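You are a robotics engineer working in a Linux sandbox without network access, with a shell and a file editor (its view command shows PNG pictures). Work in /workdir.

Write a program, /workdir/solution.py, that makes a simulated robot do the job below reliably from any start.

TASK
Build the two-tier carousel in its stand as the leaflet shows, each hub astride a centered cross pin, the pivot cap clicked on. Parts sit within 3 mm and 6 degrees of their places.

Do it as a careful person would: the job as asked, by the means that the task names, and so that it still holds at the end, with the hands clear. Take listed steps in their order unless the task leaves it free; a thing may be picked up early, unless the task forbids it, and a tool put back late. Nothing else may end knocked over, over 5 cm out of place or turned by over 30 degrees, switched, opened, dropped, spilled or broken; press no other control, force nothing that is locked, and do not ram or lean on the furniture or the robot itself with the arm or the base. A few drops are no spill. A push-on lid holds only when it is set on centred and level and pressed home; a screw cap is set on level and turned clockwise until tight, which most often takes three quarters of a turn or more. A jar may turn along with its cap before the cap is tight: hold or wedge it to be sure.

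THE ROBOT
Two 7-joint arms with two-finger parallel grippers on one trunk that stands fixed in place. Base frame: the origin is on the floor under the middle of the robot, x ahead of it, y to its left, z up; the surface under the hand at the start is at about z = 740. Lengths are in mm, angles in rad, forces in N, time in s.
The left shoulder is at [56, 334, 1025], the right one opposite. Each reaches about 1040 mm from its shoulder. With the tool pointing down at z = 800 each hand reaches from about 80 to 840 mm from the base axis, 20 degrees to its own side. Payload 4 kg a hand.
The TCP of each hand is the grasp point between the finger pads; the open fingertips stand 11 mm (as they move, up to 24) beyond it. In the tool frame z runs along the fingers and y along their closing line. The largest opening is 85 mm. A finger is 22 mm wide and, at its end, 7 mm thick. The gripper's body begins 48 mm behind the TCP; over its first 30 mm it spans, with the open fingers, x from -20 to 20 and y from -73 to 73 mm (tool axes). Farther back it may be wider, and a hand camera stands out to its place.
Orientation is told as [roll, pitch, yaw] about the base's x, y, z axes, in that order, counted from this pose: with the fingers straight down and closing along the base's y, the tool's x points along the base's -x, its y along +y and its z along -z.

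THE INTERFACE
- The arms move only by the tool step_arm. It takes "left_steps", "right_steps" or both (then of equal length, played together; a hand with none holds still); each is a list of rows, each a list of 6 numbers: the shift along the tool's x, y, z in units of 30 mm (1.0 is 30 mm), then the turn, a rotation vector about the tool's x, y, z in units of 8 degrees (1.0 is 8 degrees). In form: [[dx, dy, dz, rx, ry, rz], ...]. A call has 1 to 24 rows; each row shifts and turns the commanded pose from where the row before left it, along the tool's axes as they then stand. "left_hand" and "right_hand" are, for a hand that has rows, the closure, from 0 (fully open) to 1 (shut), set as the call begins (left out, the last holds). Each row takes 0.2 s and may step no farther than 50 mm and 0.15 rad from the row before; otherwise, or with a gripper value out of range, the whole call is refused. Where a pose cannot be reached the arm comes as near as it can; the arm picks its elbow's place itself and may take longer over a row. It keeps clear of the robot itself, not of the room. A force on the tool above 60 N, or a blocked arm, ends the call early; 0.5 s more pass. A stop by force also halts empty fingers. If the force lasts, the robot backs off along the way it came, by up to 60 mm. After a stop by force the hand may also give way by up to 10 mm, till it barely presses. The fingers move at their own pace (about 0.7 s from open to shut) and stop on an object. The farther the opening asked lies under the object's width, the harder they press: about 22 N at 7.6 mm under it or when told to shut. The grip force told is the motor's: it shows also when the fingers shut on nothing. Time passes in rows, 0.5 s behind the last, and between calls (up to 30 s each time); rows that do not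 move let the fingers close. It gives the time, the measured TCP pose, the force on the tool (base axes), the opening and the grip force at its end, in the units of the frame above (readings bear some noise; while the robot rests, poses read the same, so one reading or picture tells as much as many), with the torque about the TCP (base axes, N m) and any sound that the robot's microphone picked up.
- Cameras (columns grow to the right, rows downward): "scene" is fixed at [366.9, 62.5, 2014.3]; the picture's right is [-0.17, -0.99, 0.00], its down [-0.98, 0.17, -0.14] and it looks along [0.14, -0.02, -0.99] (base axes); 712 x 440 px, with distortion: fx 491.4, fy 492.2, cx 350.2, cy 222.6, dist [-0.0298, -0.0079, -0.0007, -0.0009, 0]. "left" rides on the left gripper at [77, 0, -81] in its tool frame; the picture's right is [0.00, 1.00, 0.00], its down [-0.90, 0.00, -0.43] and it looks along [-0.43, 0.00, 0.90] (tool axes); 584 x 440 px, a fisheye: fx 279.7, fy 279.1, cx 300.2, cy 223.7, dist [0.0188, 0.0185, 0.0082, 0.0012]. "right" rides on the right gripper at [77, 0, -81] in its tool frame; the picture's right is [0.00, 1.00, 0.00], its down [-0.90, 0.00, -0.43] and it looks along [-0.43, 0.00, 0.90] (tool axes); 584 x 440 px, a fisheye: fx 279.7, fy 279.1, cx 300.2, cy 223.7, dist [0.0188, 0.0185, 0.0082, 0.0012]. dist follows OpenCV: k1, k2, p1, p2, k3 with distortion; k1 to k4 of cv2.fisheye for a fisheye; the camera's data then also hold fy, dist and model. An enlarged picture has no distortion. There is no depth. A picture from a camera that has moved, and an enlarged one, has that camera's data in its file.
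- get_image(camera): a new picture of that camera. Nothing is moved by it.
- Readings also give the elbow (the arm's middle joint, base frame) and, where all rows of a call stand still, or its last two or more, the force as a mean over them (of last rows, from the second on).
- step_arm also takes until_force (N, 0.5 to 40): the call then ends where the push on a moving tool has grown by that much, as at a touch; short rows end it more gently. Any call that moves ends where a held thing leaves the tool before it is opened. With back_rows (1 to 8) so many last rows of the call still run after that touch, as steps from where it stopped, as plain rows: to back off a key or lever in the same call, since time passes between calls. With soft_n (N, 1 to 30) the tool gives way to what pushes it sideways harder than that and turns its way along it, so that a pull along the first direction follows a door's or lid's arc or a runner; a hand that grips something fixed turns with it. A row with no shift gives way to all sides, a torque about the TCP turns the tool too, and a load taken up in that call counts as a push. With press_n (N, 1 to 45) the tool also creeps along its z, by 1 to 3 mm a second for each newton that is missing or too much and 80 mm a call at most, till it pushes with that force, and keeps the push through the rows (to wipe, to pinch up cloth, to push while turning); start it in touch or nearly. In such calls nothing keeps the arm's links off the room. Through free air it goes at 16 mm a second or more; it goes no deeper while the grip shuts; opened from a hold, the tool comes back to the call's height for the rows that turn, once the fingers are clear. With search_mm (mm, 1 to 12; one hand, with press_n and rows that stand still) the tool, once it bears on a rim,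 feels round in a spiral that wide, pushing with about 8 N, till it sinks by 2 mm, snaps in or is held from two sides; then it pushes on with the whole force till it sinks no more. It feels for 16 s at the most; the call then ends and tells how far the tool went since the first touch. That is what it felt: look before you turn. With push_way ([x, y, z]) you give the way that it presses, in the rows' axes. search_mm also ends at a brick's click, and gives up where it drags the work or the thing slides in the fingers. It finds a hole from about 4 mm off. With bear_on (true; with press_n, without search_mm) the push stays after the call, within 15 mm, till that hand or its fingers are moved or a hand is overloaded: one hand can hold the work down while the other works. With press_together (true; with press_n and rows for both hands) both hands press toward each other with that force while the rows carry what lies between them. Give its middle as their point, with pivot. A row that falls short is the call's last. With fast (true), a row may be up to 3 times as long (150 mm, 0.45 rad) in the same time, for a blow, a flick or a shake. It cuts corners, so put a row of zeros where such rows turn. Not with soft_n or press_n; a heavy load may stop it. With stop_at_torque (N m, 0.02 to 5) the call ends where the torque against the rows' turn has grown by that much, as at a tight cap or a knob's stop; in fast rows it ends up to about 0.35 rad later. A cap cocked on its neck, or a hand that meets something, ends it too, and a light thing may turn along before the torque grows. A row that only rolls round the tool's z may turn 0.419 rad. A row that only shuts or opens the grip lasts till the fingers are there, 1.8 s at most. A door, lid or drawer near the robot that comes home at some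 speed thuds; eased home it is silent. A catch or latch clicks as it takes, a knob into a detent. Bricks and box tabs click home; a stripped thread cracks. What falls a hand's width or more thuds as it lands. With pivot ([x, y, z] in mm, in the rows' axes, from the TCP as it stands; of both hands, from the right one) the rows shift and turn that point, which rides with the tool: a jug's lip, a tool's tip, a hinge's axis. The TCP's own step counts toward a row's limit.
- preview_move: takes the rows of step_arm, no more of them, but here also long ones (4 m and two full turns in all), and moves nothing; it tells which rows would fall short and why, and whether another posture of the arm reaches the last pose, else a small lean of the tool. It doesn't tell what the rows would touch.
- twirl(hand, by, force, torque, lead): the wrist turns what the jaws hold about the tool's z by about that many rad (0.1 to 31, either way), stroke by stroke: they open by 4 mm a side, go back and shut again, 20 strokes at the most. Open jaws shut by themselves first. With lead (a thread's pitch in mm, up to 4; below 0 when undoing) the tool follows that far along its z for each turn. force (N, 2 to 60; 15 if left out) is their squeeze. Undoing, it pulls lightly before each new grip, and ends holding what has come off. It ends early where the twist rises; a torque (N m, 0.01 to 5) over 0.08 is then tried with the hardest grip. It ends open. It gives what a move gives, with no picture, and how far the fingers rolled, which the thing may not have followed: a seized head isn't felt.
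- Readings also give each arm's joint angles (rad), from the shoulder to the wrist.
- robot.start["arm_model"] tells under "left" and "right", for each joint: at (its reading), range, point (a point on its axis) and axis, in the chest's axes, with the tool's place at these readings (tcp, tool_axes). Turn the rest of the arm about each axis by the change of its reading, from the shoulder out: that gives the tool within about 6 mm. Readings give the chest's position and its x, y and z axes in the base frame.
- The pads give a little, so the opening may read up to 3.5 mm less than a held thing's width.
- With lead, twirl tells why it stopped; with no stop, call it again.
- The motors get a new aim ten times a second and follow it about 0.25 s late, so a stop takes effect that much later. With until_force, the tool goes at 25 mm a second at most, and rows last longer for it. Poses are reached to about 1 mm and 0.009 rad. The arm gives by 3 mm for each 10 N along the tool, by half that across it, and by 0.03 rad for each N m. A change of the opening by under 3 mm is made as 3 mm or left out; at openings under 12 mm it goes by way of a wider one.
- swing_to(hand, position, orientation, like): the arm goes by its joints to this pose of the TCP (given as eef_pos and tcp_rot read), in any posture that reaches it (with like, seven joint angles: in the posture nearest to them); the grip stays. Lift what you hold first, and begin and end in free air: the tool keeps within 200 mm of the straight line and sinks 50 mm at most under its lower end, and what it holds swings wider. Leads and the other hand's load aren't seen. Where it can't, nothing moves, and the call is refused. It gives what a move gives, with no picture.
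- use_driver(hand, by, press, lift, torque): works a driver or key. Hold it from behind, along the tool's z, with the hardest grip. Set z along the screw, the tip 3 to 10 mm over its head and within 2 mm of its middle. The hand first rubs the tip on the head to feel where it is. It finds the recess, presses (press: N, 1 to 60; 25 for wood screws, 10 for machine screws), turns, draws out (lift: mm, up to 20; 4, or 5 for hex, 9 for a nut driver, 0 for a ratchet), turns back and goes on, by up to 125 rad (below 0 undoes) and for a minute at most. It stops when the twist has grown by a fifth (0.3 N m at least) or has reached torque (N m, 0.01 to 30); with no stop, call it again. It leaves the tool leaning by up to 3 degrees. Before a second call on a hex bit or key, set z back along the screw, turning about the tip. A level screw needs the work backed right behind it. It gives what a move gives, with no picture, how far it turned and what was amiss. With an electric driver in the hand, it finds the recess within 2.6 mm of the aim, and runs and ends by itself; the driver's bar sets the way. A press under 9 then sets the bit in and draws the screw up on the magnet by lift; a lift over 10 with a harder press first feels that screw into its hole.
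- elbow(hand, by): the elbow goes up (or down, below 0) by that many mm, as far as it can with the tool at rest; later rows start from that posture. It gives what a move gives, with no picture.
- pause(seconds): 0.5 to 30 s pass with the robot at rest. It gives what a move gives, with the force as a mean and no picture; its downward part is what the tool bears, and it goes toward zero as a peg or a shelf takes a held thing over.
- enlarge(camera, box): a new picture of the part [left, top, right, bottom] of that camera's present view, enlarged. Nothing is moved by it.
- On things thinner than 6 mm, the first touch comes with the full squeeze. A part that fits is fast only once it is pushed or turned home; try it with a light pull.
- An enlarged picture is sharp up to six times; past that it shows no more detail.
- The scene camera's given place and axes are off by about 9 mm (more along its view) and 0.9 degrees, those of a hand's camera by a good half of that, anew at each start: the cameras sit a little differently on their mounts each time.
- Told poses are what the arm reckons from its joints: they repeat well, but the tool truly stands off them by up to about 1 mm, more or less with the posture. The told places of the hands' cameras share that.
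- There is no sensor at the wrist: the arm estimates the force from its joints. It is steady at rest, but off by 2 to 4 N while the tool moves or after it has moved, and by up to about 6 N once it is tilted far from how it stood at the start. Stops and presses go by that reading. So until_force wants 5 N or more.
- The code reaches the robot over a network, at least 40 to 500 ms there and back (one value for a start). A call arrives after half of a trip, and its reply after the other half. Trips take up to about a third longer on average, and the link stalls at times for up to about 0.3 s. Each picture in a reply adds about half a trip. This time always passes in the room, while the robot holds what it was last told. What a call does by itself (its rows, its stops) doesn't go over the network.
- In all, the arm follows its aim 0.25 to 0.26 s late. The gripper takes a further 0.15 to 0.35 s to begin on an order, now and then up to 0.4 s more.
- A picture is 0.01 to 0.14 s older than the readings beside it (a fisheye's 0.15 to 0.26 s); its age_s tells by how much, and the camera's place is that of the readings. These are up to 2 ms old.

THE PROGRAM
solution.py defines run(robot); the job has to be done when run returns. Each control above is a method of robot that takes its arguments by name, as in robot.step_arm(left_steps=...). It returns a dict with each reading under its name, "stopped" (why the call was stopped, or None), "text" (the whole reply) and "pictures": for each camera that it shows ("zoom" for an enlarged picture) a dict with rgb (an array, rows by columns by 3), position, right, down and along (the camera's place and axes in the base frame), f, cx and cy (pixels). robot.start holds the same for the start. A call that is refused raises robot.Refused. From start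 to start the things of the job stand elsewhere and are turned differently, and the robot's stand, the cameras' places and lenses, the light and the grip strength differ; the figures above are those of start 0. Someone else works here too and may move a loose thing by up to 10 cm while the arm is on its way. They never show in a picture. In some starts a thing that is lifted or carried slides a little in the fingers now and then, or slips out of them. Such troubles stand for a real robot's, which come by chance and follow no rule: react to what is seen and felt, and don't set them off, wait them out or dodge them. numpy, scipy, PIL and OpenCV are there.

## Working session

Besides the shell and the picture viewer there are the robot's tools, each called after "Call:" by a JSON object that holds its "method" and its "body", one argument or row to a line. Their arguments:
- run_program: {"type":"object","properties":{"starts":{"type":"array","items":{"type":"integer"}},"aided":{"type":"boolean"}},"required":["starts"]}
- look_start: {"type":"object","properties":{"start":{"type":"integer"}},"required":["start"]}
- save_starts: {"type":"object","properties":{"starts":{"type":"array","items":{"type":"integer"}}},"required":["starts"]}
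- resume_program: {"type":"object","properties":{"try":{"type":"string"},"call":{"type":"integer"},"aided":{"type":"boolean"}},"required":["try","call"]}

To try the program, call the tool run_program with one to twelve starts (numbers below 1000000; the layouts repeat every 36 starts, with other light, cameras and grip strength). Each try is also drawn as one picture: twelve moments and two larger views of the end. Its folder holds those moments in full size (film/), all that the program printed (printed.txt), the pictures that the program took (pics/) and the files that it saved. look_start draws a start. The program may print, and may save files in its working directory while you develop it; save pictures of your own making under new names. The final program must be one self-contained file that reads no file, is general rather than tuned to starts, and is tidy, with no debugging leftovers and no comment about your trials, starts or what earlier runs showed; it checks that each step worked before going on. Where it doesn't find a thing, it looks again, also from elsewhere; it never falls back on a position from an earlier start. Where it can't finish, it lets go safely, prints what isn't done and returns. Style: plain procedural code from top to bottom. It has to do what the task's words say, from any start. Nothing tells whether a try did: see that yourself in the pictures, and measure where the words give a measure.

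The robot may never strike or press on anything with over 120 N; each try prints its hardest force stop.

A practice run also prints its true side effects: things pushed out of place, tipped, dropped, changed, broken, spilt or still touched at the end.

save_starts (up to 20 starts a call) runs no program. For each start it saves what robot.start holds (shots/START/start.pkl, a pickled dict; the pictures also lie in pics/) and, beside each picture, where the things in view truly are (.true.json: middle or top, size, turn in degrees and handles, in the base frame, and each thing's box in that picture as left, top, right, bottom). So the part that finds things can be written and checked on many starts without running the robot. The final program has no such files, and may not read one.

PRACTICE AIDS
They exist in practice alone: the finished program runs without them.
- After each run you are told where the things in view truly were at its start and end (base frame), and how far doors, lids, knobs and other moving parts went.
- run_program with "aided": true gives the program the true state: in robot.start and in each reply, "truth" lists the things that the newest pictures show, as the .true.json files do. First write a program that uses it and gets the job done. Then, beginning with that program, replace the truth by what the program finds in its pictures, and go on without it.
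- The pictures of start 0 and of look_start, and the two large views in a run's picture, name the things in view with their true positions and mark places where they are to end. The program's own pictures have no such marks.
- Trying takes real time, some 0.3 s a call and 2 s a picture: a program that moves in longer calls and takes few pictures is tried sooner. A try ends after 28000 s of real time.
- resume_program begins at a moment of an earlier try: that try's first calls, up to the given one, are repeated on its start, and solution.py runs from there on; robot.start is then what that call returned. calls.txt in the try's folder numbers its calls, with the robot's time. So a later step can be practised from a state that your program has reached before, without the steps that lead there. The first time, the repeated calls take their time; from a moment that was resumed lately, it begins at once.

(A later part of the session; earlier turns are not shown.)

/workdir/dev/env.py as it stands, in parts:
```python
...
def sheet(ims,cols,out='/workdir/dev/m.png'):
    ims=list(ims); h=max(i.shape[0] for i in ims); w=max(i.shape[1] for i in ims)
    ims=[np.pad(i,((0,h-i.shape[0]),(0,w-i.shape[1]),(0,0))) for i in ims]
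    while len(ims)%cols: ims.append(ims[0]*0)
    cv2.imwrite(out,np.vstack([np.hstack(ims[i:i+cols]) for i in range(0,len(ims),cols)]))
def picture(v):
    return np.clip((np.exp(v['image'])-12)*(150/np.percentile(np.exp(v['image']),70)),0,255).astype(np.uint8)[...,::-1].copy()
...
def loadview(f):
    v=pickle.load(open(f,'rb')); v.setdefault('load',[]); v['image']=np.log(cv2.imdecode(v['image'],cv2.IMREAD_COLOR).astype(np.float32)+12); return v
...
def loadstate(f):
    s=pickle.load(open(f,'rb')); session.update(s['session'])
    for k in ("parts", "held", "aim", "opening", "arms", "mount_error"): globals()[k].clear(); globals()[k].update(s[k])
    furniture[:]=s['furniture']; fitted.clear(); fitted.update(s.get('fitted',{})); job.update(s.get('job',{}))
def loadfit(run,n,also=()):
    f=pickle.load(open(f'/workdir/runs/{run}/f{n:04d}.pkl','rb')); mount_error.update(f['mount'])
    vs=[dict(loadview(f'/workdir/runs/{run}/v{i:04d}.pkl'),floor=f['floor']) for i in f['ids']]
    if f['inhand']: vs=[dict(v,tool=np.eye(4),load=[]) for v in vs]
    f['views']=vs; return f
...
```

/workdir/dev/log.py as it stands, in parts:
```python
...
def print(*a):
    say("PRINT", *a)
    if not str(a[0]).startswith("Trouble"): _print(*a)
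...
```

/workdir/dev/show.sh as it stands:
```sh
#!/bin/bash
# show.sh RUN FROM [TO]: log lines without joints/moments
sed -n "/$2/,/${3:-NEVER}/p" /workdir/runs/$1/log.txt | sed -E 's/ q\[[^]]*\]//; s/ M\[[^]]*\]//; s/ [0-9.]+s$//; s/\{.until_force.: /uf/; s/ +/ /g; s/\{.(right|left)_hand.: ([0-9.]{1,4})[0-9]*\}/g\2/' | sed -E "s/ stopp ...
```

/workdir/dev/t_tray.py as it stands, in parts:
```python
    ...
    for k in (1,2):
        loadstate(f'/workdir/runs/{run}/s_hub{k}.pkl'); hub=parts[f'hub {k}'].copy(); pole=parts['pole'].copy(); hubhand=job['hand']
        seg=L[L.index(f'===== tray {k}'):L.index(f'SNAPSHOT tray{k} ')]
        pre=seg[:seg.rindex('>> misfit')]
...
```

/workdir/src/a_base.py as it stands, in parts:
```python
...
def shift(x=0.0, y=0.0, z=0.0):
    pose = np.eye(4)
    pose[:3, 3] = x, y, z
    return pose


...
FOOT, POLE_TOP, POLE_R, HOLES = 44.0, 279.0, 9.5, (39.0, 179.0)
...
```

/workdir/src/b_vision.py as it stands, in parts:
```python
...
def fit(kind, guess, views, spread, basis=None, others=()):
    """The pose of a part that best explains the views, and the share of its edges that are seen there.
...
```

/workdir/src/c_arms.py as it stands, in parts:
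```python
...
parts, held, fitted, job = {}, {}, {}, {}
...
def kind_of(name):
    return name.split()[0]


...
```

```bash
cd /workdir; grep -a -n "TROUBLE\|SLIP\|REFOUND\|=====" runs/027_start37/log.txt | cut -c1-150; dev/show.sh 027_start37 "===== hub 1" "===== tray 1" | cut -c1-160 | head -150
```

```text
89:===== pole
148:===== pin 1
238:===== hub 1
432:TROUBLE in enter the hub 1 does not go in
526:===== tray 1
553:  #464 t655 SLIP in swing_to the tray 1 slipped out of the fingers [ 408.14  197.89 1061.72] rpy [ -4.98   0.96 137.11] stopped (left hand): the h
554:TROUBLE in present the tray 1 slipped out of the fingers
562:REFOUND tray 1 [392.82 210.23 738.62] rpy [-0.05 -0.01 55.64]
634:===== partition 1
686:  #570 t794 SLIP in step_arm the partition 1 slipped out of the fingers [521.87  24.02 909.59] rpy [-0.11  0.   61.17] stopped in row 2 (left hand
687:TROUBLE in enter the partition 1 slipped out of the fingers
708:===== partition 2
776:===== partition 3
844:===== partition 4
911:===== collar 1
972:===== pin 2
1063:===== hub 2
1136:===== tray 2
1207:===== partition 5
1277:===== partition 6
1343:===== partition 7
1412:===== partition 8
1478:===== collar 2
1537:===== cap
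===== hub 1
>> recover
>> fetch hub 1
>> hover hub 1
 #209 t311 step_ r n1 g0.41 p[427.1, -15.0, 887.8] F[-1.6, -0.9, -1.3] w50.0 
 #210 t317 swing r n0 p[389.7, 213.3, 1113.0] F[-1.1, -4.2, -2.9] w50.0 
 #211 t320 swing r n0 p[768.8, -213.4, 1193.6] F[-1.7, -2.1, -3.5] w50.0 
 #212 t323 swing r n0 p[683.3, -248.2, 857.0] F[-1.5, -1.9, -1.9] w50.0 
 #213 t324 step_ r n2 p[682.8, -217.4, 856.8] F[-1.3, -1.7, -3.2] w50.0 
 #216 t326 step_ r n3 p[684.0, -277.5, 857.1] F[-1.6, -0.3, -1.7] w50.0 
 #219 t329 step_ r n2 p[683.3, -247.4, 857.1] F[-1.3, -2.3, -2.3] w50.0 
 fit35 hub v[215, 218] s=0.59 d=[ 0.76 -0.23 -0.61 -0.01 -0.04 -0.13] [ 691.49 -247.72 758.86] rpy [ 0.08 -0.05 0.54]
 #220 t331 step_ r n6 uf7} p[683.7, -247.8, 831.3] F[-0.6, -1.4, -1.5] w50.0 
 fit36 hub v[222] s=0.66 d=[ 0.09 -0.28 0.05 -0. -0.01 0. ] [ 691.59 -248. 758.91] rpy [ 0.08 -0.07 0.54]
 #223 t334 step_ r n8 uf8} p[684.3, -247.5, 801.2] F[-1.8, -2.5, -1.1] w50.0 
 fit37 hub v[225] s=0.62 d=[ 0.05 0.03 0.04 0.01 0.02 -0. ] [ 691.63 -247.97 758.96] rpy [ 0.08 -0.05 0.53]
 #226 t337 step_ r n1 g0.76 p[684.2, -247.6, 801.1] F[-1.8, -2.2, -1.2] w30.1 
 #227 t339 step_ r n7 uf15} p[684.1, -247.6, 827.0] F[-0.8, -0.6, -2.6] w30.1 
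 #228 t341 step_ r n4 p[684.7, -248.0, 881.8] F[-1.3, -0.9, -4.3] w30.1 
SNAPSHOT hub1_held call 228
>> present right
 #229 t346 swing r n0 p[588.5, -108.1, 1165.3] F[-0.6, -0.5, -2.5] w30.1 
 #230 t348 swing r n0 p[482.2, -46.9, 1138.4] F[-0.3, 0.9, -3.1] w30.1 
>> feed right
 #231 t349 step_ r n1 uf10} p[482.1, -47.7, 1137.6] F[-1.6, 0.7, -2.9] w30.1 
 #232 t350 step_ r n2 p[497.4, -21.8, 1137.2] F[-1.3, -2.2, -2.3] w30.1 
 #235 t353 step_ r n3 p[467.5, -73.7, 1136.1] F[-1.0, 1.2, -2.7] w30.1 
 fit38 hub INHAND v[237] s=0.57 d=[-0.02 -0.09 -0.04 -0.02 0.36 0. ] [22.83 -0.11 36.07] rpy [ 179.98 -42.36 -180. ]
 fit39 pole v[234, 237] s=0.50 d=[-1.05 -0.21 -1.18 0.3 0.25 0. ] [489.51 -49.75 794.64] rpy [ 0.02 0.07 150.28]
 #238 t356 step_ r n2 p[483.2, -45.7, 1127.6] F[-1.6, -0.7, -2.8] w30.1 
>> enter right 243.4
 #239 t357 step_ r n3 uf8} p[483.0, -46.1, 1118.4] F[-1.2, -0.2, -1.0] w30.1 
 #241 t360 step_ r n7 uf7} p[482.5, -45.5, 1110.2] F[-1.2, -1.3, -1.3] w30.1 
 fit40 hub INHAND v[243] s=0.59 d=[-0.08 -0.01 0.05 -0.02 0.13 -0. ] [22.92 -0.13 35.92] rpy [ 179.96 -42.5 -180. ]
 fit41 pole v[243] s=0.44 d=[-0.03 0.23 -0. -0.02 -0. 0. ] [489.42 -49.96 794.64] rpy [ 0. 0.07 150.28]
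 #244 t367 step_ r n24 uf10} p[482.7, -45.4, 993.4] F[-0.6, 0.4, -1.1] w30.1 
 #245 t371 step_ r n19 uf10} p[482.3, -45.3, 900.5] F[-1.3, -1.4, -0.8] w30.1 
 fit42 hub INHAND v[247] s=0.62 d=[ 0.04 -0. -0.05 -0. -0.16 0. ] [22.86 -0.14 36.04] rpy [ 179.95 -42.34 -180. ]
 fit43 pole v[247] s=0.71 d=[-0.56 -0.18 0.14 0.04 -0.02 -0.03] [489.99 -50.08 794.78] rpy [ 0.05 0.06 150.24]
 #248 t374 step_ r n1 p[482.6, -45.2, 892.5] F[-1.6, -0.4, -1.7] w30.1 
>> enter right 6.4
 #249 t375 step_ r n3 uf8} p[482.9, -44.8, 883.3] F[-1.5, -0.9, -1.3] w30.1 
 #251 t378 step_ r n7 uf7} p[483.0, -45.2, 875.0] F[-1.9, -0.8, -1.3] w30.1 
 fit44 hub INHAND v[253] s=0.61 d=[ 0.09 0. -0.01 -0.01 -0.16 0. ] [22.74 -0.14 36.17] rpy [179.94 -42.18 180. ]
 fit45 pole v[253] s=0.59 d=[-0.01 -0.15 -0. 0. -0. 0. ] [490.08 -49.95 794.78] rpy [ 0.05 0.06 150.24]
 #254 t381 step_ r n3 p[482.6, -45.1, 883.6] F[-1.1, -0.3, -2.9] w30.1 
 #255 t382 step_ r n4 uf10} p[482.0, -45.2, 901.1] F[-0.9, -0.8, -2.6] w30.1 
 fit46 hub INHAND v[257] s=0.59 d=[-0.01 0.01 0.02 -0. -0.04 -0. ] [22.71 -0.13 36.17] rpy [179.94 -42.15 180. ]
 fit47 pole v[257] s=0.70 d=[ 0.07 -0.29 -0.01 0. 0. -0.01] [490.07 -49.79 794.77] rpy [ 0.05 0.06 150.24]
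 #258 t385 step_ r n1 p[482.4, -45.0, 893.2] F[-1.1, -1.3, -0.5] w30.1 
 #259 t386 step_ r n3 uf8} p[482.5, -44.8, 884.2] F[-0.8, -1.4, -0.7] w30.1 
 #261 t389 step_ r n7 uf7} p[481.9, -44.7, 875.6] F[-1.3, -1.8, -1.8] w30.1 
 fit48 hub INHAND v[263] s=0.61 d=[ 0. -0. 0.01 -0.01 0. 0. ] [22.71 -0.14 36.16] rpy [179.93 -42.15 180. ]
 fit49 pole v[263] s=0.52 d=[ 0.01 0. -0. 0. -0. -0. ] [490.06 -49.79 794.77] rpy [ 0.06 0.06 150.24]
 #264 t392 step_ r n3 p[482.0, -44.6, 884.3] F[-2.0, -0.3, -3.6] w30.1 
 #265 t393 step_ r n4 uf10} p[481.7, -44.9, 901.0] F[-0.9, -0.1, -2.8] w30.1 
 fit50 hub INHAND v[267] s=0.61 d=[ 0.01 -0. -0.02 -0. -0.04 0. ] [22.7 -0.14 36.2 ] rpy [179.93 -42.11 180. ]
 fit51 pole v[267] s=0.66 d=[ 0.21 -0.18 -0.03 0. 0. -0. ] [489.9 -49.82 794.75] rpy [ 0.05 0.06 150.24]
 #268 t396 step_ r n1 p[481.8, -44.9, 893.7] F[0.1, -1.1, -1.2] w30.1 
 #269 t397 step_ r n3 uf8} p[482.9, -45.1, 883.6] F[-0.4, -0.1, -0.9] w30.1 
 #271 t400 step_ r n7 uf7} p[481.9, -44.7, 875.3] F[-1.0, -0.4, -2.1] w30.1 
 fit52 hub INHAND v[273] s=0.62 d=[ 0.01 0. 0.02 -0. 0.01 0. ] [22.68 -0.14 36.19] rpy [179.92 -42.12 180. ]
 fit53 pole v[273] s=0.53 d=[ 0. -0.09 -0. 0. -0. -0. ] [489.94 -49.74 794.75] rpy [ 0.05 0.06 150.24]
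 #274 t403 step_ r n3 p[482.1, -44.8, 883.7] F[-1.4, -0.9, -3.7] w30.1 
 #275 t404 step_ r n4 uf10} p[481.9, -44.4, 901.1] F[-0.4, -0.7, -3.0] w30.1 
 fit54 hub INHAND v[277] s=0.61 d=[ 0.02 0. -0.03 -0. -0.03 0. ] [22.68 -0.14 36.24] rpy [179.92 -42.09 180. ]
 fit55 pole v[277] s=0.65 d=[ 0.15 -0.42 -0.02 0.01 0. -0. ] [490.07 -49.64 794.76] rpy [ 0.06 0.06 150.24]
 #278 t406 step_ r n1 p[481.6, -44.5, 893.8] F[-1.0, 0.4, -2.3] w30.1 
 #279 t408 step_ r n3 uf8} p[481.6, -44.5, 883.5] F[1.1, -2.1, -0.7] w30.1 
 #281 t411 step_ r n7 uf7} p[481.3, -44.3, 876.5] F[1.1, -2.6, -1.1] w30.1 
 fit56 hub INHAND v[283] s=0.61 d=[-0.02 -0. 0.03 -0. 0.03 0. ] [22.68 -0.14 36.19] rpy [179.92 -42.12 180. ]
 fit57 pole v[283] s=0.48 d=[ 0.01 0.07 0. 0. -0. -0. ] [490.03 -49.69 794.76] rpy [ 0.06 0.06 150.24]
 #284 t414 step_ r n3 p[480.5, -43.6, 883.6] F[1.1, -2.4, -4.6] w30.1 
 #285 t415 step_ r n4 uf10} p[481.2, -44.1, 901.0] F[-1.4, -0.1, -4.0] w30.1 
 fit58 hub INHAND v[287] s=0.63 d=[ 0.03 0.01 -0.02 -0. -0.04 0. ] [22.66 -0.13 36.25] rpy [179.92 -42.08 180. ]
 fit59 pole v[287] s=0.72 d=[ 1.73 -0.16 -0.23 0.01 0.03 0.01] [488.57 -49.08 794.55] rpy [ 0.06 0.09 150.26]
 #288 t417 step_ r n1 p[480.2, -43.7, 893.6] F[0.2, 0.3, -1.6] w30.1 
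 #289 t419 step_ r n3 uf8} p[480.1, -44.0, 883.9] F[2.4, -0.1, -1.3] w30.1 
 #291 t422 step_ r n7 uf7} p[479.7, -44.2, 875.8] F[1.1, -2.2, -1.5] w30.1 
 fit60 hub INHAND v[293] s=0.61 d=[-0.03 -0.01 0.02 0. 0.03 -0. ] [22.68 -0.14 36.2 ] rpy [179.92 -42.11 180. ]
 fit61 pole v[293] s=0.60 d=[ 0.01 0.23 -0. -0.01 0. -0. ] [488.44 -49.28 794.55] rpy [ 0.05 0.09 150.26]
 #294 t424 step_ r n2 p[479.4, -44.2, 882.4] F[0.9, -0.5, -3.4] w30.1 
 #295 t426 step_ r n4 uf10} p[481.0, -43.8, 901.4] F[-1.0, -0.8, -3.6] w30.1 
 fit62 hub INHAND v[297] s=0.62 d=[ 0. -0. -0.03 -0. -0.02 0. ] [22.69 -0.14 36.23] rpy [179.92 -42.09 179.99]
 fit63 pole v[297] s=0.69 d=[ 1.93 -0.23 -0.17 0.11 0.03 -0.04] [488.43 -48.93 794.6 ] rpy [ 0.16 0.09 150.21]
 #298 t428 step_ r n1 p[479.4, -43.0, 893.5] F[0.6, -2.1, -2.6] w30.1 
 #299 t429 step_ r n3 uf8} p[479.3, -43.2, 883.7] F[-0.8, -1.1, -0.8] w30.1 
 #301 t432 step_ r n7 uf7} p[479.4, -43.4, 875.7] F[1.6, -1.8, -1.3] w30.1 
 fit64 hub INHAND v[303] s=0.58 d=[-0.03 -0. 0.03 0. 0.05 -0. ] [22.71 -0.15 36.17] rpy [179.92 -42.14 180. ]
 fit65 pole v[303] s=0.53 d=[ 0.02 0.08 -0. -0. 0. -0. ] [488.38 -48.99 794.6 ] rpy [ 0.16 0.09 150.21]
 #304 t435 step_ r n3 p[479.0, -42.9, 883.8] F[-0.4, -0.9, -4.4] w30.1 
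 #305 t437 step_ r n4 uf10} p[480.6, -44.3, 901.2] F[-1.7, -0.2, -4.2] w30.1 
 fit66 hub INHAND v[307] s=0.62 d=[-0.02 0. 0.01 0. -0.02 -0. ] [22.71 -0.14 36.16] rpy [179.92 -42.12 180. ]
 fit67 pole v[307] s=0.70 d=[ 2.23 -0.14 -0.23 0. 0.04 0.03] [488.13 -48.85 794.55] rpy [ 0.05 0.09 150.27]
 #308 t439 step_ r n1 p[478.7, -43.3, 893.4] F[-1.2, -0.8, -1.2] w30.1 
 #309 t440 step_ r n3 uf8} p[479.5, -42.5, 883.8] F[-2.0, -2.1, -1.3] w30.1 
 #311 t443 step_ r n7 uf7} p[479.0, -42.7, 876.1] F[1.9, -1.8, -0.2] w30.1 
 fit68 hub INHAND v[313] s=0.61 d=[-0.02 -0. 0.02 -0.01 -0.01 0. ] [22.71 -0.15 36.13] rpy [179.91 -42.11 180. ]
 fit69 pole v[313] s=0.37 d=[ 0.03 -0.17 0. 0.01 0. -0. ] [488.19 -48.69 794.55] rpy [ 0.06 0.09 150.27]
 #314 t446 step_ r n3 p[478.7, -41.8, 884.2] F[-0.8, -1.1, -3.5] w30.1 
 #315 t448 step_ r n4 uf10} p[480.2, -44.0, 901.8] F[-1.6, -0.2, -3.1] w30.1 
 fit70 hub INHAND v[317] s=0.61 d=[ 0.03 0. -0.05 -0. -0.03 0. ] [22.71 -0.15 36.2 ] rpy [179.91 -42.08 179.99]
 fit71 pole v[317] s=0.68 d=[ 2.83 -0.27 -0.34 0.02 0.05 0.03] [487.67 -48.44 794.44] rpy [ 0.07 0.1 150.28]
 #318 t450 step_ r n1 p[478.1, -42.1, 893.6] F[-0.8, -0.3, -1.8] w30.1 
 #319 t451 step_ r n3 uf8} p[478.2, -43.4, 883.7] F[-0.7, -0.4, -1.1] w30.1 
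 #321 t454 step_ r n7 uf7} p[477.8, -42.9, 876.0] F[1.2, -1.4, -0.7] w30.1 
 fit72 hub INHAND v[323] s=0.62 d=[ 0. 0.01 0.02 0.01 0.02 -0. ] [22.7 -0.14 36.18] rpy [179.92 -42.1 180. ]
 fit73 pole v[323] s=0.44 d=[ 0.01 0.22 -0. -0. -0. -0. ] [487.55 -48.62 794.44] rpy [ 0.07 0.1 150.28]
 #324 t457 step_ r n2 p[477.2, -43.0, 884.0] F[-1.3, -0.6, -4.0] w30.1 
 #325 t458 step_ r n4 uf10} p[479.8, -43.5, 901.6] F[-1.5, -0.7, -4.4] w30.1 
 fit74 hub INHAND v[327] s=0.63 d=[-0. -0. 0. 0. -0.01 -0. ] [22.7 -0.14 36.18] rpy [179.92 -42.09 180. ]
 fit75 pole v[327] s=0.68 d=[ 3.16 -0.48 -0.33 0.05 0.05 0.06] [487.49 -48.09 794.45] rpy [ 0.1 0.11 150.3 ]
 #328 t461 step_ r n1 p[477.5, -41.9, 893.7] F[0.7, -2.2, -1.2] w30.1 
 #329 t462 step_ r n3 uf8} p[479.0, -42.9, 883.9] F[-1.1, 0.1, -2.8] w30.1 
 #331 t465 step_ r n7 uf7} p[479.1, -43.1, 876.1] F[-1.7, -1.0, -2.2] w30.1 
 fit76 hub INHAND v[333] s=0.60 d=[-0.02 -0. 0.02 0. 0.03 -0. ] [22.71 -0.14 36.15] rpy [179.92 -42.11 180. ]
 fit77 pole v[333] s=0.59 d=[ 0.33 0.12 0. -0. 0. -0. ] [487.14 -48.03 794.45] rpy [ 0.1 0.11 150.3 ]
 #334 t468 step_ r n3 p[479.0, -42.6, 884.4] F[-3.0, -1.5, -4.4] w30.1 
 #335 t469 step_ r n4 uf10} p[479.8, -43.6, 902.4] F[-1.5, -0.4, -4.6] w30.1 
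 fit78 hub INHAND v[337] s=0.62 d=[ 0.03 0.01 -0.03 -0. -0.04 0. ] [22.69 -0.13 36.21] rpy [179.92 -42.07 180. ]
 fit79 pole v[337] s=0.62 d=[ 3.01 -0.17 -0.31 0.06 0.05 0.02] [487.47 -48.43 794.47] rpy [ 0.11 0.11 150.27]
 #338 t472 step_ r n1 p[477.3, -42.3, 894.1] F[0.1, -0.7, -0.9] w30.1 
 #339 t473 step_ r n3 uf8} p[477.1, -41.9, 884.7] F[0.8, -3.0, -0.6] w30.1 
 #341 t476 step_ r n7 uf7} p[476.2, -41.5, 876.9] F[1.8, -1.5, -0.5] w30.1 
 fit80 hub INHAND v[343] s=0.59 d=[-0. 0. 0.01 -0.01 -0.03 0. ] [22.67 -0.14 36.21] rpy [179.91 -42.04 180. ]
 fit81 pole v[343] s=0.44 d=[ 0.01 -0. 0. 0. 0. -0. ] [487.46 -48.42 794.47] rpy [ 0.11 0.11 150.27]
 #344 t479 step_ r n3 p[475.1, -40.8, 884.1] F[0.5, -1.7, -5.1] w30.1 
 #345 t480 step_ r n4 uf10} p[478.2, -42.3, 901.8] F[-3.8, 1.3, -3.9] w30.1 
 fit82 hub INHAND v[347] s=0.62 d=[ 0.01 0. -0.02 0.01 0.02 -0. ] [22.69 -0.13 36.22] rpy [179.92 -42.06 180. ]
 fit83 pole v[347] s=0.30 d=[ 0.03 -0.02 -0. 0. 0. 0. ] [489.97 -50.05 794.77] rpy [ 0.05 0.06 150.25]
 #348 t483 step_ r n1 p[478.2, -42.4, 895.2] F[-3.6, 0.4, -0.6] w30.1 
 #349 t484 step_ r n3 uf8} p[478.3, -42.9, 885.4] F[-4.4, -0.3, -0.2] w30.1 
 #351 t487 step_ r n7 uf7} p[478.3, -42.7, 877.0] F[-1.5, 0.0, -0.8] w30.1 
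 fit84 hub INHAND v[353] s=0.63 d=[0. 0. 0.06 0. 0.02 0. ] [22.65 -0.12 36.17] rpy [179.93 -42.08 179.99]
 fit85 pole v[353] s=0.39 d=[ 0.37 -0.61 0. 0.1 0.01 -0. ] [489.96 -49.34 794.77] rpy [ 0.15 0.07 150.25]
 #354 t490 step_ r n3 p[478.6, -42.6, 885.0] F[-3.5, -0.3, -3.2] w30.1 
 #355 t491 step_ r n4 uf10} p[478.2, -43.1, 902.4] F[-0.9, -1.4, -3.4] w30.1 
 fit86 hub INHAND v[357] s=0.62 d=[ 0.02 0. -0. -0. 0.03 0. ] [22.66 -0.12 36.17] rpy [179.93 -42.11 179.99]
 fit87 pole v[357] s=0.33 d=[ 0.02 0.13 -0. -0. 0. 0. ] [489.91 -50.18 794.78] rpy [ 0.05 0.06 150.25]
 #358 t494 step_ r n1 p[478.7, -42.4, 894.6] F[-1.8, -1.2, -1.6] w30.1 
 #359 t495 step_ r n3 uf8} p[478.6, -42.4, 885.0] F[-2.2, -0.2, -1.5] w30.1 
 #361 t498 step_ r n7 uf7} p[478.3, -42.3, 876.2] F[-1.7, -0.2, -1.3] w30.1 
 fit88 hub INHAND v[363] s=0.63 d=[-0.02 -0.01 -0. 0. 0.03 -0. ] [22.69 -0.13 36.15] rpy [179.93 -42.14 179.99]
 fit89 pole v[363] s=0.39 d=[ 0.01 -0.08 0. 0.01 -0. -0. ] [489.94 -50.1 794.78] rpy [ 0.05 0.06 150.25]
 #364 t500 step_ r n2 p[478.8, -42.4, 884.7] F[-2.3, -0.8, -3.3] w30.1 
 #365 t502 step_ r n4 uf10} p[478.5, -43.0, 901.5] F[-0.9, -0.6, -3.3] w30.1 
 fit90 hub INHAND v[367] s=0.61 d=[ 0.02 0.01 -0.02 0. 0.03 0. ] [22.7 -0.12 36.16] rpy [179.93 -42.17 179.99]
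 fit91 pole v[367] s=0.33 d=[ 0.01 -0.16 -0. 0. 0. 0. ] [490.06 -49.93 794.78] rpy [ 0.05 0.06 150.25]
 #368 t504 step_ r n1 p[478.7, -42.8, 894.1] F[-1.3, -0.4, -2.0] w30.1 
TROUBLE in enter the hub 1 does not go in
```

```bash
cd /workdir; sed -n '432,526p' runs/027_start37/log.txt | sed -E 's/ q\[[^]]*\]//; s/ M\[[^]]*\]//; s/ +/ /g' | grep -v pause | cut -c1-150 | tail -48
```

```text
 fit94 hub v[397] s=0.64 d=[ 0.18 -0.28 -0.08 -0.01 -0. -0. ] [ 692.43 -247.72 759.13] rpy [ 0.03 -0.46 0.78] 0.2s
 #398 t558 step_ r n8 {'until_force': 8} p[684.8, -247.3, 801.5] F[-1.2, -2.0, -1.6] w50.4 
 fit95 hub v[400] s=0.61 d=[-0.06 0.09 -0.24 0.02 -0. 0. ] [ 692.38 -247.63 758.89] rpy [ 0.04 -0.46 0.78] 0.2s
 #401 t561 step_ r n1 {'right_hand': 0.7647058823529411} p[684.7, -247.3, 801.6] F[-1.3, -1.9, -1.5] w30.1 
 #402 t563 step_ r n7 {'until_force': 15} p[684.8, -247.2, 826.2] F[-1.9, -2.6, -4.4] w30.1 
 #403 t565 step_ r n4 p[684.6, -248.2, 881.8] F[-0.9, -2.0, -3.6] w30.1 
SNAPSHOT hub1_held call 403
>> present right
 #404 t571 swing r n0 p[641.6, -223.1, 1131.3] F[-0.9, -2.2, -4.6] w30.1 
 #405 t573 swing r n0 p[478.4, -42.4, 1138.5] F[-1.1, -2.1, -2.7] w30.1 
>> feed right
 #406 t574 step_ r n1 {'until_force': 10} p[478.7, -42.1, 1136.7] F[-0.8, -1.5, -2.3] w30.1 
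 #407 t575 step_ r n2 p[493.5, -16.5, 1136.4] F[-1.5, -0.3, -3.3] w30.1 
 #410 t578 step_ r n3 p[463.4, -68.5, 1136.4] F[-0.2, 0.4, -2.7] w30.1 
 fit96 hub INHAND v[412] s=0.56 d=[-0.19 -0.07 0.3 -0.03 -0.14 0. ] [23.06 -0.09 36.4 ] rpy [179.97 -41.86 180. ] 0.2s
 fit97 pole v[409, 412] s=0.49 d=[ 0.92 -0.17 0.23 0.02 0.09 0. ] [484.4 -46.21 795. ] rpy [ 0.07 0.14 150.06] 0.3s
 #413 t580 step_ r n2 p[477.9, -41.7, 1127.8] F[-1.1, -2.0, -2.5] w30.1 
>> enter right 243.4
 #414 t581 step_ r n3 {'until_force': 8} p[477.7, -41.9, 1118.9] F[-2.1, -1.0, -1.4] w30.1 
 #416 t584 step_ r n7 {'until_force': 7} p[477.8, -42.1, 1110.2] F[-1.6, -1.1, -1.6] w30.1 
 fit98 hub INHAND v[418] s=0.60 d=[-0.13 -0. 0.03 0.01 0.02 0. ] [23.14 -0.08 36.28] rpy [179.98 -41.88 180. ] 0.2s
 fit99 pole v[418] s=0.43 d=[-0.02 0.16 -0. -0.01 -0. 0. ] [484.34 -46.35 795. ] rpy [ 0.05 0.14 150.06] 0.1s
 #419 t591 step_ r n24 {'until_force': 10} p[479.0, -42.1, 991.8] F[-1.7, -0.5, -1.8] w30.1 
 #420 t596 step_ r n19 {'until_force': 10} p[478.9, -42.4, 897.0] F[-1.3, -0.9, -1.5] w30.1 
 fit100 hub INHAND v[422] s=0.57 d=[ 0.13 -0.03 -0.23 -0.01 0.27 0. ] [23.31 -0.12 36.43] rpy [179.97 -42.16 179.99] 0.1s
 fit101 pole v[422] s=0.66 d=[-0.81 -0.33 0.15 0.08 -0.02 -0.05] [485.21 -46.47 795.15] rpy [ 0.14 0.12 150.02] 0.1s
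 #423 t598 step_ r n1 p[479.1, -42.1, 889.7] F[-2.6, -0.7, -1.7] w30.1 
>> enter right 6.4
 #424 t600 step_ r n3 {'until_force': 8} p[479.3, -42.2, 881.2] F[-2.6, -0.8, -0.2] w30.1 
 #426 t601 step_ r n1 p[479.2, -42.3, 881.7] F[-1.0, -0.8, -1.7] w30.1 
 #428 t605 step_ r n7 {'until_force': 7} p[478.9, -42.5, 873.6] F[-2.0, -0.1, -1.2] w30.1 
 fit102 hub INHAND v[430] s=0.61 d=[ 0.15 0.03 -0.05 -0. 0.15 -0.01] [23.29 -0.1 36.51] rpy [ 179.96 -42.3 -180. ] 0.1s
 fit103 pole v[430] s=0.64 d=[-0.01 0.1 -0. -0. -0. 0. ] [485.17 -46.56 795.15] rpy [ 0.13 0.12 150.02] 0.1s
 #431 t607 step_ r n1 {'until_force': 7} p[478.6, -42.4, 873.4] F[-2.6, -0.9, 1.2] w30.1 
 fit104 hub INHAND v[433] s=0.58 d=[ 0.1 0.02 -0.05 0. 0.06 -0.01] [23.28 -0.08 36.59] rpy [ 179.96 -42.36 -179.99] 0.1s
 fit105 pole v[433] s=0.56 d=[-0.01 0.02 0. 0. -0. 0. ] [485.16 -46.58 795.15] rpy [ 0.13 0.12 150.02] 0.1s
 #434 t610 step_ r n1 {'right_hand': 0.4117647058823529} p[478.3, -42.6, 872.7] F[-1.3, -0.6, -1.5] w50.4 
>> misfit right hub 1
 #435 t613 step_ r n11 {'until_force': 10} p[449.8, -26.0, 909.3] F[-0.1, -1.2, -2.9] w50.4 
 #436 t614 step_ r n2 p[465.2, 0.2, 909.0] F[-1.7, -1.5, -3.0] w50.4 
 #439 t616 step_ r n3 p[434.6, -51.5, 909.5] F[0.0, -0.2, -2.5] w50.4 
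 #442 t619 step_ r n2 p[450.5, -25.8, 909.3] F[-1.3, -1.5, -2.0] w50.4 
 fit106 pole v[438, 441] s=0.52 d=[ 0.41 -0.05 -0. -0.01 0.01 0. ] [484.83 -46.33 795.15] rpy [ 0.13 0.13 150.02] 0.4s
 fit107 hub v[438, 441] s=0.64 d=[ 0.09 0.04 -0.01 0.02 -0.06 -0.05] [484.92 -46.03 830.69] rpy [ -0.01 -0.28 -30.02] 0.3s
 fit108 hub v[438, 441] s=0.64 d=[ 0.03 0.22 -6.47 0.12 -0.18 -0.13] [484.94 -46.04 830.68] rpy [ -0.01 -0.31 -30.11] 0.3s
RESULT hub 1 0.11 [ 0. 0.22 -0.06 0.12 -0.15 -0.04]
SNAPSHOT hub1 call 442
===== tray 1
```

```bash
cd /workdir; python3 - <<'E'
exec(open('dev/env.py').read())
ims=[]
for r,n in (('027_start37',438),('027_start37',441),('027_start37',222)):
    v=loadview(f'runs/{r}/v{n:04d}.pkl'); ims.append(cv2.resize(picture(v)[::-1,::-1],(480,480)))
sheet(ims,3)
E
```

```text
(no output)
```

View /workdir/dev/m.png

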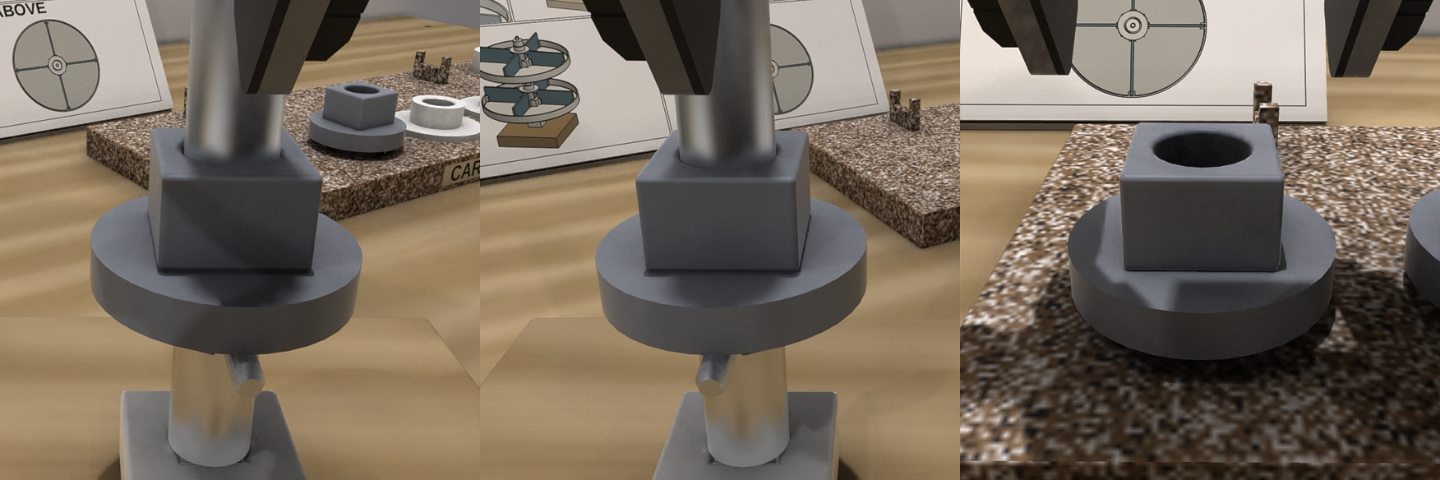

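```bash
cd /workdir; grep -a "RESULT pin" runs/027*/log.txt | sed 's/runs.027_//; s/.log.txt//'; dev/show.sh 027_start44 "===== pin 2" "===== hub 2" | cut -c1-150 | tail -42
```

```text
start37:RESULT pin 1 21.33 [  0.36  -1.17 -21.33  -2.37   0.02   0.13]
start37:RESULT pin 1 0.76 [ 0.05 -0.43 -0.76 -0.29  0.07 -0.22]
start37:RESULT pin 2 21.6 [  0.39  -1.49 -21.6   -0.87   0.01  -0.02]
start37:RESULT pin 2 0.75 [ 0.05 -0.56  0.75 -0.15  0.06  0.07]
start40:RESULT pin 1 22.95 [  0.18  -1.55 -22.95  -1.    -0.21  -0.06]
start40:RESULT pin 1 0.55 [ 0.14 -0.27  0.55 -0.13  0.28 -0.18]
start40:RESULT pin 2 22.9 [ -0.07  -1.5  -22.9   -1.     0.19   0.13]
start40:RESULT pin 2 1.31 [ 0.17  0.17  1.31 -0.   -0.05 -0.18]
start40:RESULT pin 2 0.18 [ 0.04  0.37 -0.14 -0.13 -0.12 -0.26]
start44:RESULT pin 1 22.34 [  0.35  -0.94 -22.34  -2.41  -0.04  -0.14]
start44:RESULT pin 1 0.26 [-0.35 -0.47  0.26 -0.02 -0.09 -0.13]
start44:RESULT pin 2 22.4 [  0.    -1.72 -22.4   -0.89  -0.22   0.19]
start44:RESULT pin 2 0.44 [-0.16 -0.23 -0.44  0.03  0.19  0.08]
start50:RESULT pin 1 21.5 [-0.11 -1.47 21.5   0.86 -0.1   0.19]
start50:RESULT pin 1 0.8 [-0.51 -0.68 -0.8   0.06 -0.25  0.23]
start50:RESULT pin 2 22.02 [ -0.03  -0.86 -22.02  -1.23   0.08  -0.11]
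start50:RESULT pin 2 0.45 [-0.24 -0.31 -0.45 -0.17  0.04 -0.27]
start51:RESULT pin 1 23.32 [ -0.14  -1.44 -23.32  -1.     0.12   0.04]
start51:RESULT pin 1 0.5 [ 0.4  -0.44  0.5   0.06  0.07  0.03]
start51:RESULT pin 2 24.7 [-0.17 -1.69 24.7   1.57  0.5   0.12]
start51:RESULT pin 2 0.83 [-0.32 -0.49  0.83 -0.14  0.14 -0.14]
start52:RESULT pin 1 20.84 [ -0.43  -1.42 -20.84  -2.48   0.32   0.04]
start52:RESULT pin 1 1.21 [-0.15 -0.82 -1.21  0.42  0.24 -0.13]
start52:RESULT pin 1 0.28 [ 0.39 -0.56  0.13 -0.07  0.06 -0.  ]
start52:RESULT pin 2 21.35 [ -0.12  -0.93 -21.35  -2.37   0.63   0.13]
start52:RESULT pin 2 0.45 [ 0.16 -0.15 -0.45 -0.29 -0.23  0.19]
start53:RESULT pin 1 21.79 [  0.57  -0.88 -21.79  -0.5   -0.44  -0.02]
start53:RESULT pin 1 0.17 [ 0.03 -0.35  0.15 -0.08 -0.05 -0.1 ]
start53:RESULT pin 2 24.11 [-0.21 -1.84 24.11  0.78 -0.01  0.04]
start53:RESULT pin 2 0.28 [ 0.02 -0.55  0.06  0.12  0.    0.03]
start54:RESULT pin 1 22.24 [  0.18  -1.52 -22.24  -0.65  -0.21  -0.17]
start54:RESULT pin 1 0.2 [ 0.33 -0.17  0.12 -0.39  0.13 -0.06]
start54:RESULT pin 2 21.75 [ -0.05  -1.35 -21.75  -0.91   0.15   0.06]
start54:RESULT pin 2 0.46 [ 0.19 -0.09 -0.46 -0.19 -0.19 -0.09]
start55:RESULT pin 1 22.35 [-0.41 -1.77 22.35  0.41  0.07  0.05]
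start55:RESULT pin 1 1.24 [-0.34 -0.64 -1.24  0.52  1.14 -0.06]
start55:RESULT pin 1 0.62 [-0.47 -0.21  0.62  0.17  0.19 -0.03]
start55:RESULT pin 2 21.96 [-0.43 -1.75 21.96  0.76  0.38 -0.15]
start55:RESULT pin 2 0.48 [-0.2  -0.37  0.48 -0.23 -0.02 -0.05]
 fit163 pole v[693] s=0.57 d=[ 0.07 0.13 0. -0.02 0. -0. ] [ 333.91 -159.99 795.72] rpy [ -0.08 -0. -85.25]
 #694 t1113 step_ r n2 uf10} p[320.0, -118.2, 987.7] F[-1.8, 1.6, 1.9] w6.0 
 #695 t1115 step_ r n5 uf7} p[320.2, -124.6, 987.6] F[-0.7, 0.8, 1.3] w6.0 
 fit164 pin INHAND v[697] s=0.56 d=[-0.01 0.02 -0.05 0.01 0.02 0. ] [ 0.05 0.28 22.74] rpy [-48.02 -0.03 90.06]
 fit165 pole v[697] s=0.49 d=[ 0.01 -0.15 0. 0.01 0. 0. ] [ 333.77 -160.02 795.72] rpy [ -0.07 -0. -85.25]
 #698 t1118 step_ r n1 g0.74 p[320.3, -124.2, 987.6] F[-0.6, 0.9, 1.1] w22.1 
>> misfit right pin 2
 #699 t1122 step_ r n14 uf10} p[292.5, -71.1, 1015.7] F[-2.3, 0.5, 0.4] w22.1 
 #700 t1123 step_ r n2 p[315.5, -69.3, 1035.1] F[-1.5, -0.1, -0.2] w22.1 
 #703 t1126 step_ r n3 p[269.2, -72.8, 996.2] F[-1.3, 1.3, 0.4] w22.1 
 #706 t1129 step_ r n2 p[292.5, -70.8, 1016.2] F[-1.4, 0.0, 0.6] w22.1 
 fit166 pole v[702, 705] s=0.58 d=[ 0.52 0.14 0.08 -0.04 0.03 0.03] [ 333.95 -160.52 795.8 ] rpy [ -0.11 0.03 -85.22]
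 fit167 pin v[702, 705] s=0.51 d=[-0.42 -1.49 -0.74 -0.97 -0.03 0. ] [ 333.53 -138.18 973.49] rpy [ 89.34 -40.19 4.47]
 fit168 pin v[702, 705] s=0.55 d=[-0.23 -0.88 7.64 -2.43 0.3 -0. ] [ 333.3 -138.58 974.08] rpy [ 87.6 -40.18 4.9 ]
 fit169 pin v[702, 705] s=0.55 d=[-0.24 -0.87 3.64 -2.43 0.3 -0.01] [ 333.3 -138.59 974.08] rpy [ 87.6 -40.18 4.9 ]
 fit170 pin v[702, 705] s=0.55 d=[-0.23 -0.84 -4.33 -2.52 0.32 -0. ] [ 333.29 -138.62 974.11] rpy [ 87.49 -40.18 4.93]
 fit171 pin v[702, 705] s=0.38 d=[-0.35 -1.09 -0.92 -0.43 0.37 -0. ] [ 333.97 -146. 973.81] rpy [ 89.54 -40.19 4.99]
RESULT pin 2 22.4 [ 0. -1.72 -22.4 -0.89 -0.22 0.19]
>> regrasp right pin 2
 #707 t1133 step_ r n10 uf8} p[317.4, -98.2, 988.7] F[-1.9, 0.0, 1.4] w22.1 
 #708 t1134 step_ r n2 uf8} p[320.4, -101.6, 986.2] F[-1.6, 0.3, 1.2] w22.1 
 #710 t1137 step_ r n1 g1.0 p[320.4, -101.5, 985.8] F[-0.7, 1.2, 0.9] w6.0 
>> feed right
 #711 t1139 step_ r n4 uf10} p[319.7, -117.7, 987.2] F[-0.4, 2.7, 1.1] w6.0 
 #712 t1140 step_ r n4 uf7} p[320.8, -124.2, 987.1] F[-0.3, 0.1, 0.5] w6.0 
 fit172 pin INHAND v[714] s=0.72 d=[-0.29 0.26 0.47 0.01 0.02 0.02] [-17.04 0.25 37.68] rpy [-47.98 0. 90.02]
 fit173 pole v[714] s=0.53 d=[-0. 0. -0. -0. -0. -0.] [ 333.95 -160.52 795.79] rpy [ -0.11 0.03 -85.22]
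 #715 t1143 step_ r n1 g0.74 p[320.7, -124.0, 987.2] F[-0.3, 0.2, 0.5] w22.1 
>> misfit right pin 2
 #716 t1146 step_ r n10 uf10} p[293.3, -93.4, 1015.2] F[-1.4, 0.7, 0.0] w22.1 
 #717 t1147 step_ r n2 p[316.7, -91.9, 1035.5] F[-0.9, -0.9, 1.0] w22.1 
 #720 t1150 step_ r n3 p[270.7, -96.4, 996.1] F[-0.8, 0.7, 1.3] w22.1 
 #723 t1154 step_ r n2 p[293.3, -93.4, 1015.0] F[-0.8, -0.2, 1.5] w22.1 
 fit174 pole v[719, 722] s=0.64 d=[ 0.13 -0.2 0.12 -0.01 0.01 0.03] [ 333.76 -160.67 795.91] rpy [ -0.11 0.04 -85.19]
 fit175 pin v[719, 722] s=0.50 d=[-0.46 0.13 -0.72 0.02 0.03 -0. ] [ 334.11 -160.34 974.63] rpy [ 89.93 -40.07 5.02]
 fit176 pin v[719, 722] s=0.50 d=[-0.58 0.14 7.1 0.08 -0.19 -0. ] [ 334. -160.17 974.56] rpy [ 90.18 -40.07 4.73]
 fit177 pin v[719, 722] s=0.48 d=[-0.46 0.21 2.5 0.13 0. -0. ] [ 333.99 -159.57 974.69] rpy [ 90.06 -40.07 4.98]
 fit178 pin v[719, 722] s=0.43 d=[-0.45 -0.02 -3.39 -0.23 -0.07 0. ] [ 334.32 -161.65 974.53] rpy [ 89.76 -40.07 4.88]
 fit179 pin v[719, 722] s=0.38 d=[-0.56 0.34 0.08 0.12 0.23 -0. ] [ 334.65 -169.12 974.74] rpy [ 89.86 -40.07 5.29]
RESULT pin 2 0.44 [-0.16 -0.23 -0.44 0.03 0.19 0.08]
SNAPSHOT pin2 call 723
===== hub 2
```

```bash
cd /workdir; cat > dev/t_pinlate.py <<'E'
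exec(open('dev/env.py').read())
import re,os
for run in sorted(glob.glob('runs/027_*')):
    r=os.path.basename(run); L=open(run+'/log.txt',errors='ignore').read()
    for k in (1,2):
        seg=L[L.index(f'===== hub {k}'):L.index(f'===== tray {k}')]
        ids=[int(x) for x in re.findall(r'fit\d+ hub v\[(\d+), (\d+)\]',seg)[-1]]
        loadstate(f'{run}/s_hub{k}.pkl')
        vs=[loadview(f'{run}/v{i:04d}.pkl') for i in ids]
        name=f'pin {k}'; others=[(kind_of(o),p) for o,p in parts.items() if o in('pole',f'hub {k}')]
        res=[]
        for s in (-4,-2,0,2,4):
            p,sup=fit('pin',parts[name]@shift(z=s),vs,[0.5,0.5,1.5,0.01,0.01,0.001],None,others)
            res.append((round(sup,2),round(float(-(inv(p)@parts['pole']@shift(z=HOLES[k-1]))[2,3]),1)))
        print(r,name,'was',round(float(-(inv(parts[name])@parts['pole']@shift(z=HOLES[k-1]))[2,3]),1),'now',sorted(res)[::-1][:4])
E
python3 dev/t_pinlate.py
```

```text
027_start37 pin 1 was -0.8 now [(0.45, -1.2), (0.44, -1.4), (0.44, -1.6), (0.42, -1.0)]
027_start37 pin 2 was 0.7 now [(0.63, 1.2), (0.63, 1.1), (0.62, 1.4), (0.61, 1.6)]
027_start40 pin 1 was 0.6 now [(0.52, 0.7), (0.52, 0.7), (0.52, 0.7), (0.52, 0.7)]
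027_start40 pin 2 was -0.1 now [(0.63, -2.3), (0.63, -2.4), (0.62, -2.5), (0.44, 2.5)]
027_start44 pin 1 was 0.3 now [(0.64, 0.4), (0.62, 0.6), (0.62, 0.2), (0.6, 0.7)]
027_start44 pin 2 was -0.4 now [(0.47, -1.4), (0.46, -0.9), (0.45, -0.5), (0.41, -0.1)]
027_start50 pin 1 was -0.8 now [(0.52, -0.4), (0.52, -0.5), (0.52, -0.5), (0.51, -0.4)]
027_start50 pin 2 was -0.5 now [(0.66, -1.0), (0.65, -0.8), (0.64, -1.1), (0.63, -1.3)]
027_start51 pin 1 was 0.5 now [(0.51, 0.4), (0.51, 0.3), (0.49, 0.6), (0.36, -4.5)]
027_start51 pin 2 was 0.8 now [(0.42, -0.2), (0.41, 0.0), (0.39, 0.3), (0.37, 0.6)]
027_start52 pin 1 was 0.1 now [(0.6, 0.4), (0.6, 0.3), (0.58, 0.1), (0.56, -0.1)]
027_start52 pin 2 was -0.5 now [(0.66, 0.8), (0.66, 0.6), (0.64, 0.5), (0.61, 0.3)]
027_start53 pin 1 was 0.2 now [(0.44, 0.1), (0.44, 0.1), (0.44, 0.1), (0.44, 0.1)]
027_start53 pin 2 was 0.1 now [(0.48, 0.3), (0.48, 0.2), (0.47, 0.3), (0.47, 0.2)]
027_start54 pin 1 was 0.1 now [(0.52, 0.3), (0.52, 0.3), (0.52, 0.3), (0.52, 0.2)]
027_start54 pin 2 was -0.5 now [(0.44, 0.1), (0.44, 0.1), (0.44, 0.1), (0.44, 0.1)]
027_start55 pin 1 was 0.6 now [(0.57, 1.0), (0.57, 0.9), (0.56, 0.7), (0.54, 0.6)]
027_start55 pin 2 was 0.5 now [(0.53, -0.2), (0.53, -0.2), (0.53, -0.2), (0.53, -0.2)]
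```

```bash
cd /workdir; dev/show.sh 027_start40 "===== pin 2" "===== hub 2" | cut -c1-150 | tail -44 | grep -v "step_ . n[23] p"
```

```text
 #652 t896 step_ r n2 uf8} p[444.5, -88.6, 984.7] F[-2.8, 1.2, 2.2] w22.1 
 #654 t898 step_ r n1 p[444.6, -88.7, 985.7] F[-1.9, 1.7, 3.0] w22.1 
 #656 t900 step_ r n1 g1.0 p[444.7, -88.7, 985.8] F[-1.9, 1.1, 2.2] w6.0 
>> feed right
 #657 t901 step_ r n4 uf10} p[462.0, -84.1, 986.7] F[-2.1, 2.6, 2.4] w6.0 
 #658 t903 step_ r n5 uf7} p[467.5, -82.4, 986.9] F[-2.0, 0.5, 2.8] w6.0 
 fit154 pin INHAND v[660] s=0.67 d=[-0.16 0.24 0.14 0.01 0.01 0.02] [-15.7 0.23 36.91] rpy [-47.99 0. 90.02]
 fit155 pole v[660] s=0.57 d=[ 0.03 0.65 -0.05 -0.06 0. -0.04] [504.76 -85.64 795.36] rpy [-0.15 0.02 11.81]
 #661 t906 step_ r n1 g0.74 p[467.4, -82.3, 986.9] F[-1.7, 0.8, 2.5] w22.1 
>> misfit right pin 2
 #662 t908 step_ r n10 uf10} p[429.1, -64.8, 1015.0] F[-0.9, 2.8, 2.6] w22.1 
 fit156 pole v[665, 668] s=0.61 d=[-0.25 -0.53 -0.15 0.03 -0.01 0.01] [504.63 -86.21 795.21] rpy [-0.11 0. 11.81]
 fit157 pin v[665, 668] s=0.73 d=[ 0.08 0.63 0.93 0.19 -0.06 0. ] [505.79 -85.35 974.23] rpy [ 89.96 40.4 101.76]
 fit158 pin v[665, 668] s=0.32 d=[-0.29 -0.3 -0.16 -0.09 0.02 0. ] [497.09 -88.1 973.74] rpy [ 89.75 40.4 101.86]
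 fit159 pin v[665, 668] s=0.70 d=[ 0.07 0.77 4.43 0.29 -0.08 -0. ] [505.29 -85.37 974.34] rpy [ 90.05 40.4 101.73]
 fit160 pin v[665, 668] s=0.72 d=[ 0.1 0.51 -2.67 0.1 -0.05 0. ] [506.2 -85.33 974.13] rpy [ 89.89 40.4 101.78]
 fit161 pin v[665, 668] s=0.40 d=[ 0.1 0.64 0.78 0.22 -0.08 0. ] [513.46 -83.71 974.24] rpy [ 89.98 40.4 101.74]
RESULT pin 2 1.31 [ 0.17 0.17 1.31 -0. -0.05 -0.18]
>> regrasp right pin 2
 #670 t917 step_ r n9 uf8} p[463.6, -79.8, 989.7] F[-2.5, 2.6, 0.4] w22.1 
 #671 t918 step_ r n2 uf8} p[468.2, -82.1, 986.9] F[-0.6, 1.3, 1.9] w22.1 
 #673 t921 step_ r n1 g1.0 p[468.0, -82.0, 987.2] F[-0.6, 1.4, 2.4] w6.0 
>> feed right
 #674 t921 step_ r n1 uf7} p[467.1, -81.5, 987.2] F[-1.1, 1.0, 2.0] w6.0 
 fit162 pin INHAND v[676] s=0.69 d=[-0.03 0.24 -0.1 0.01 0.01 0.02] [-15.58 0.23 36.77] rpy [-47.99 0. 90.02]
 fit163 pole v[676] s=0.60 d=[ 0.24 0.64 -0. -0.03 0.01 0. ] [504.73 -85.53 795.21] rpy [-0.15 0.02 11.81]
 #677 t924 step_ r n1 g0.74 p[466.7, -82.2, 987.2] F[-0.9, 3.1, 2.1] w22.1 
>> misfit right pin 2
 #678 t927 step_ r n11 uf10} p[429.0, -63.7, 1015.7] F[-1.6, 1.2, 1.7] w22.1 
 fit164 pole v[681, 684] s=0.60 d=[-0.34 -0.63 -0.02 0.01 -0.02 0. ] [504.52 -86.22 795.2 ] rpy [-0.13 0. 11.82]
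 fit165 pin v[681, 684] s=0.72 d=[-0.17 0.05 -0.29 -0.02 0.03 0. ] [504.25 -85.57 974.45] rpy [ 89.77 40.5 101.66]
 fit166 pin v[681, 684] s=0.72 d=[-0.16 0.18 7.67 -0.21 0.06 0. ] [504.2 -85.49 974.54] rpy [ 89.59 40.5 101.69]
 fit167 pin v[681, 684] s=0.70 d=[-0.18 0.19 3.31 0.06 0.03 0. ] [503.85 -85.57 974.56] rpy [ 89.84 40.5 101.66]
 fit168 pin v[681, 684] s=0.69 d=[-0.11 -0.1 -3.86 -0.09 0.11 -0. ] [504.68 -85.53 974.29] rpy [ 89.76 40.5 101.76]
 fit169 pin v[681, 684] s=0.41 d=[-0.05 -0.19 -0.24 -0.07 -0.02 0. ] [512.14 -83.99 974.2 ] rpy [ 89.67 40.5 101.58]
RESULT pin 2 0.18 [ 0.04 0.37 -0.14 -0.13 -0.12 -0.26]
SNAPSHOT pin2 call 685
===== hub 2
```

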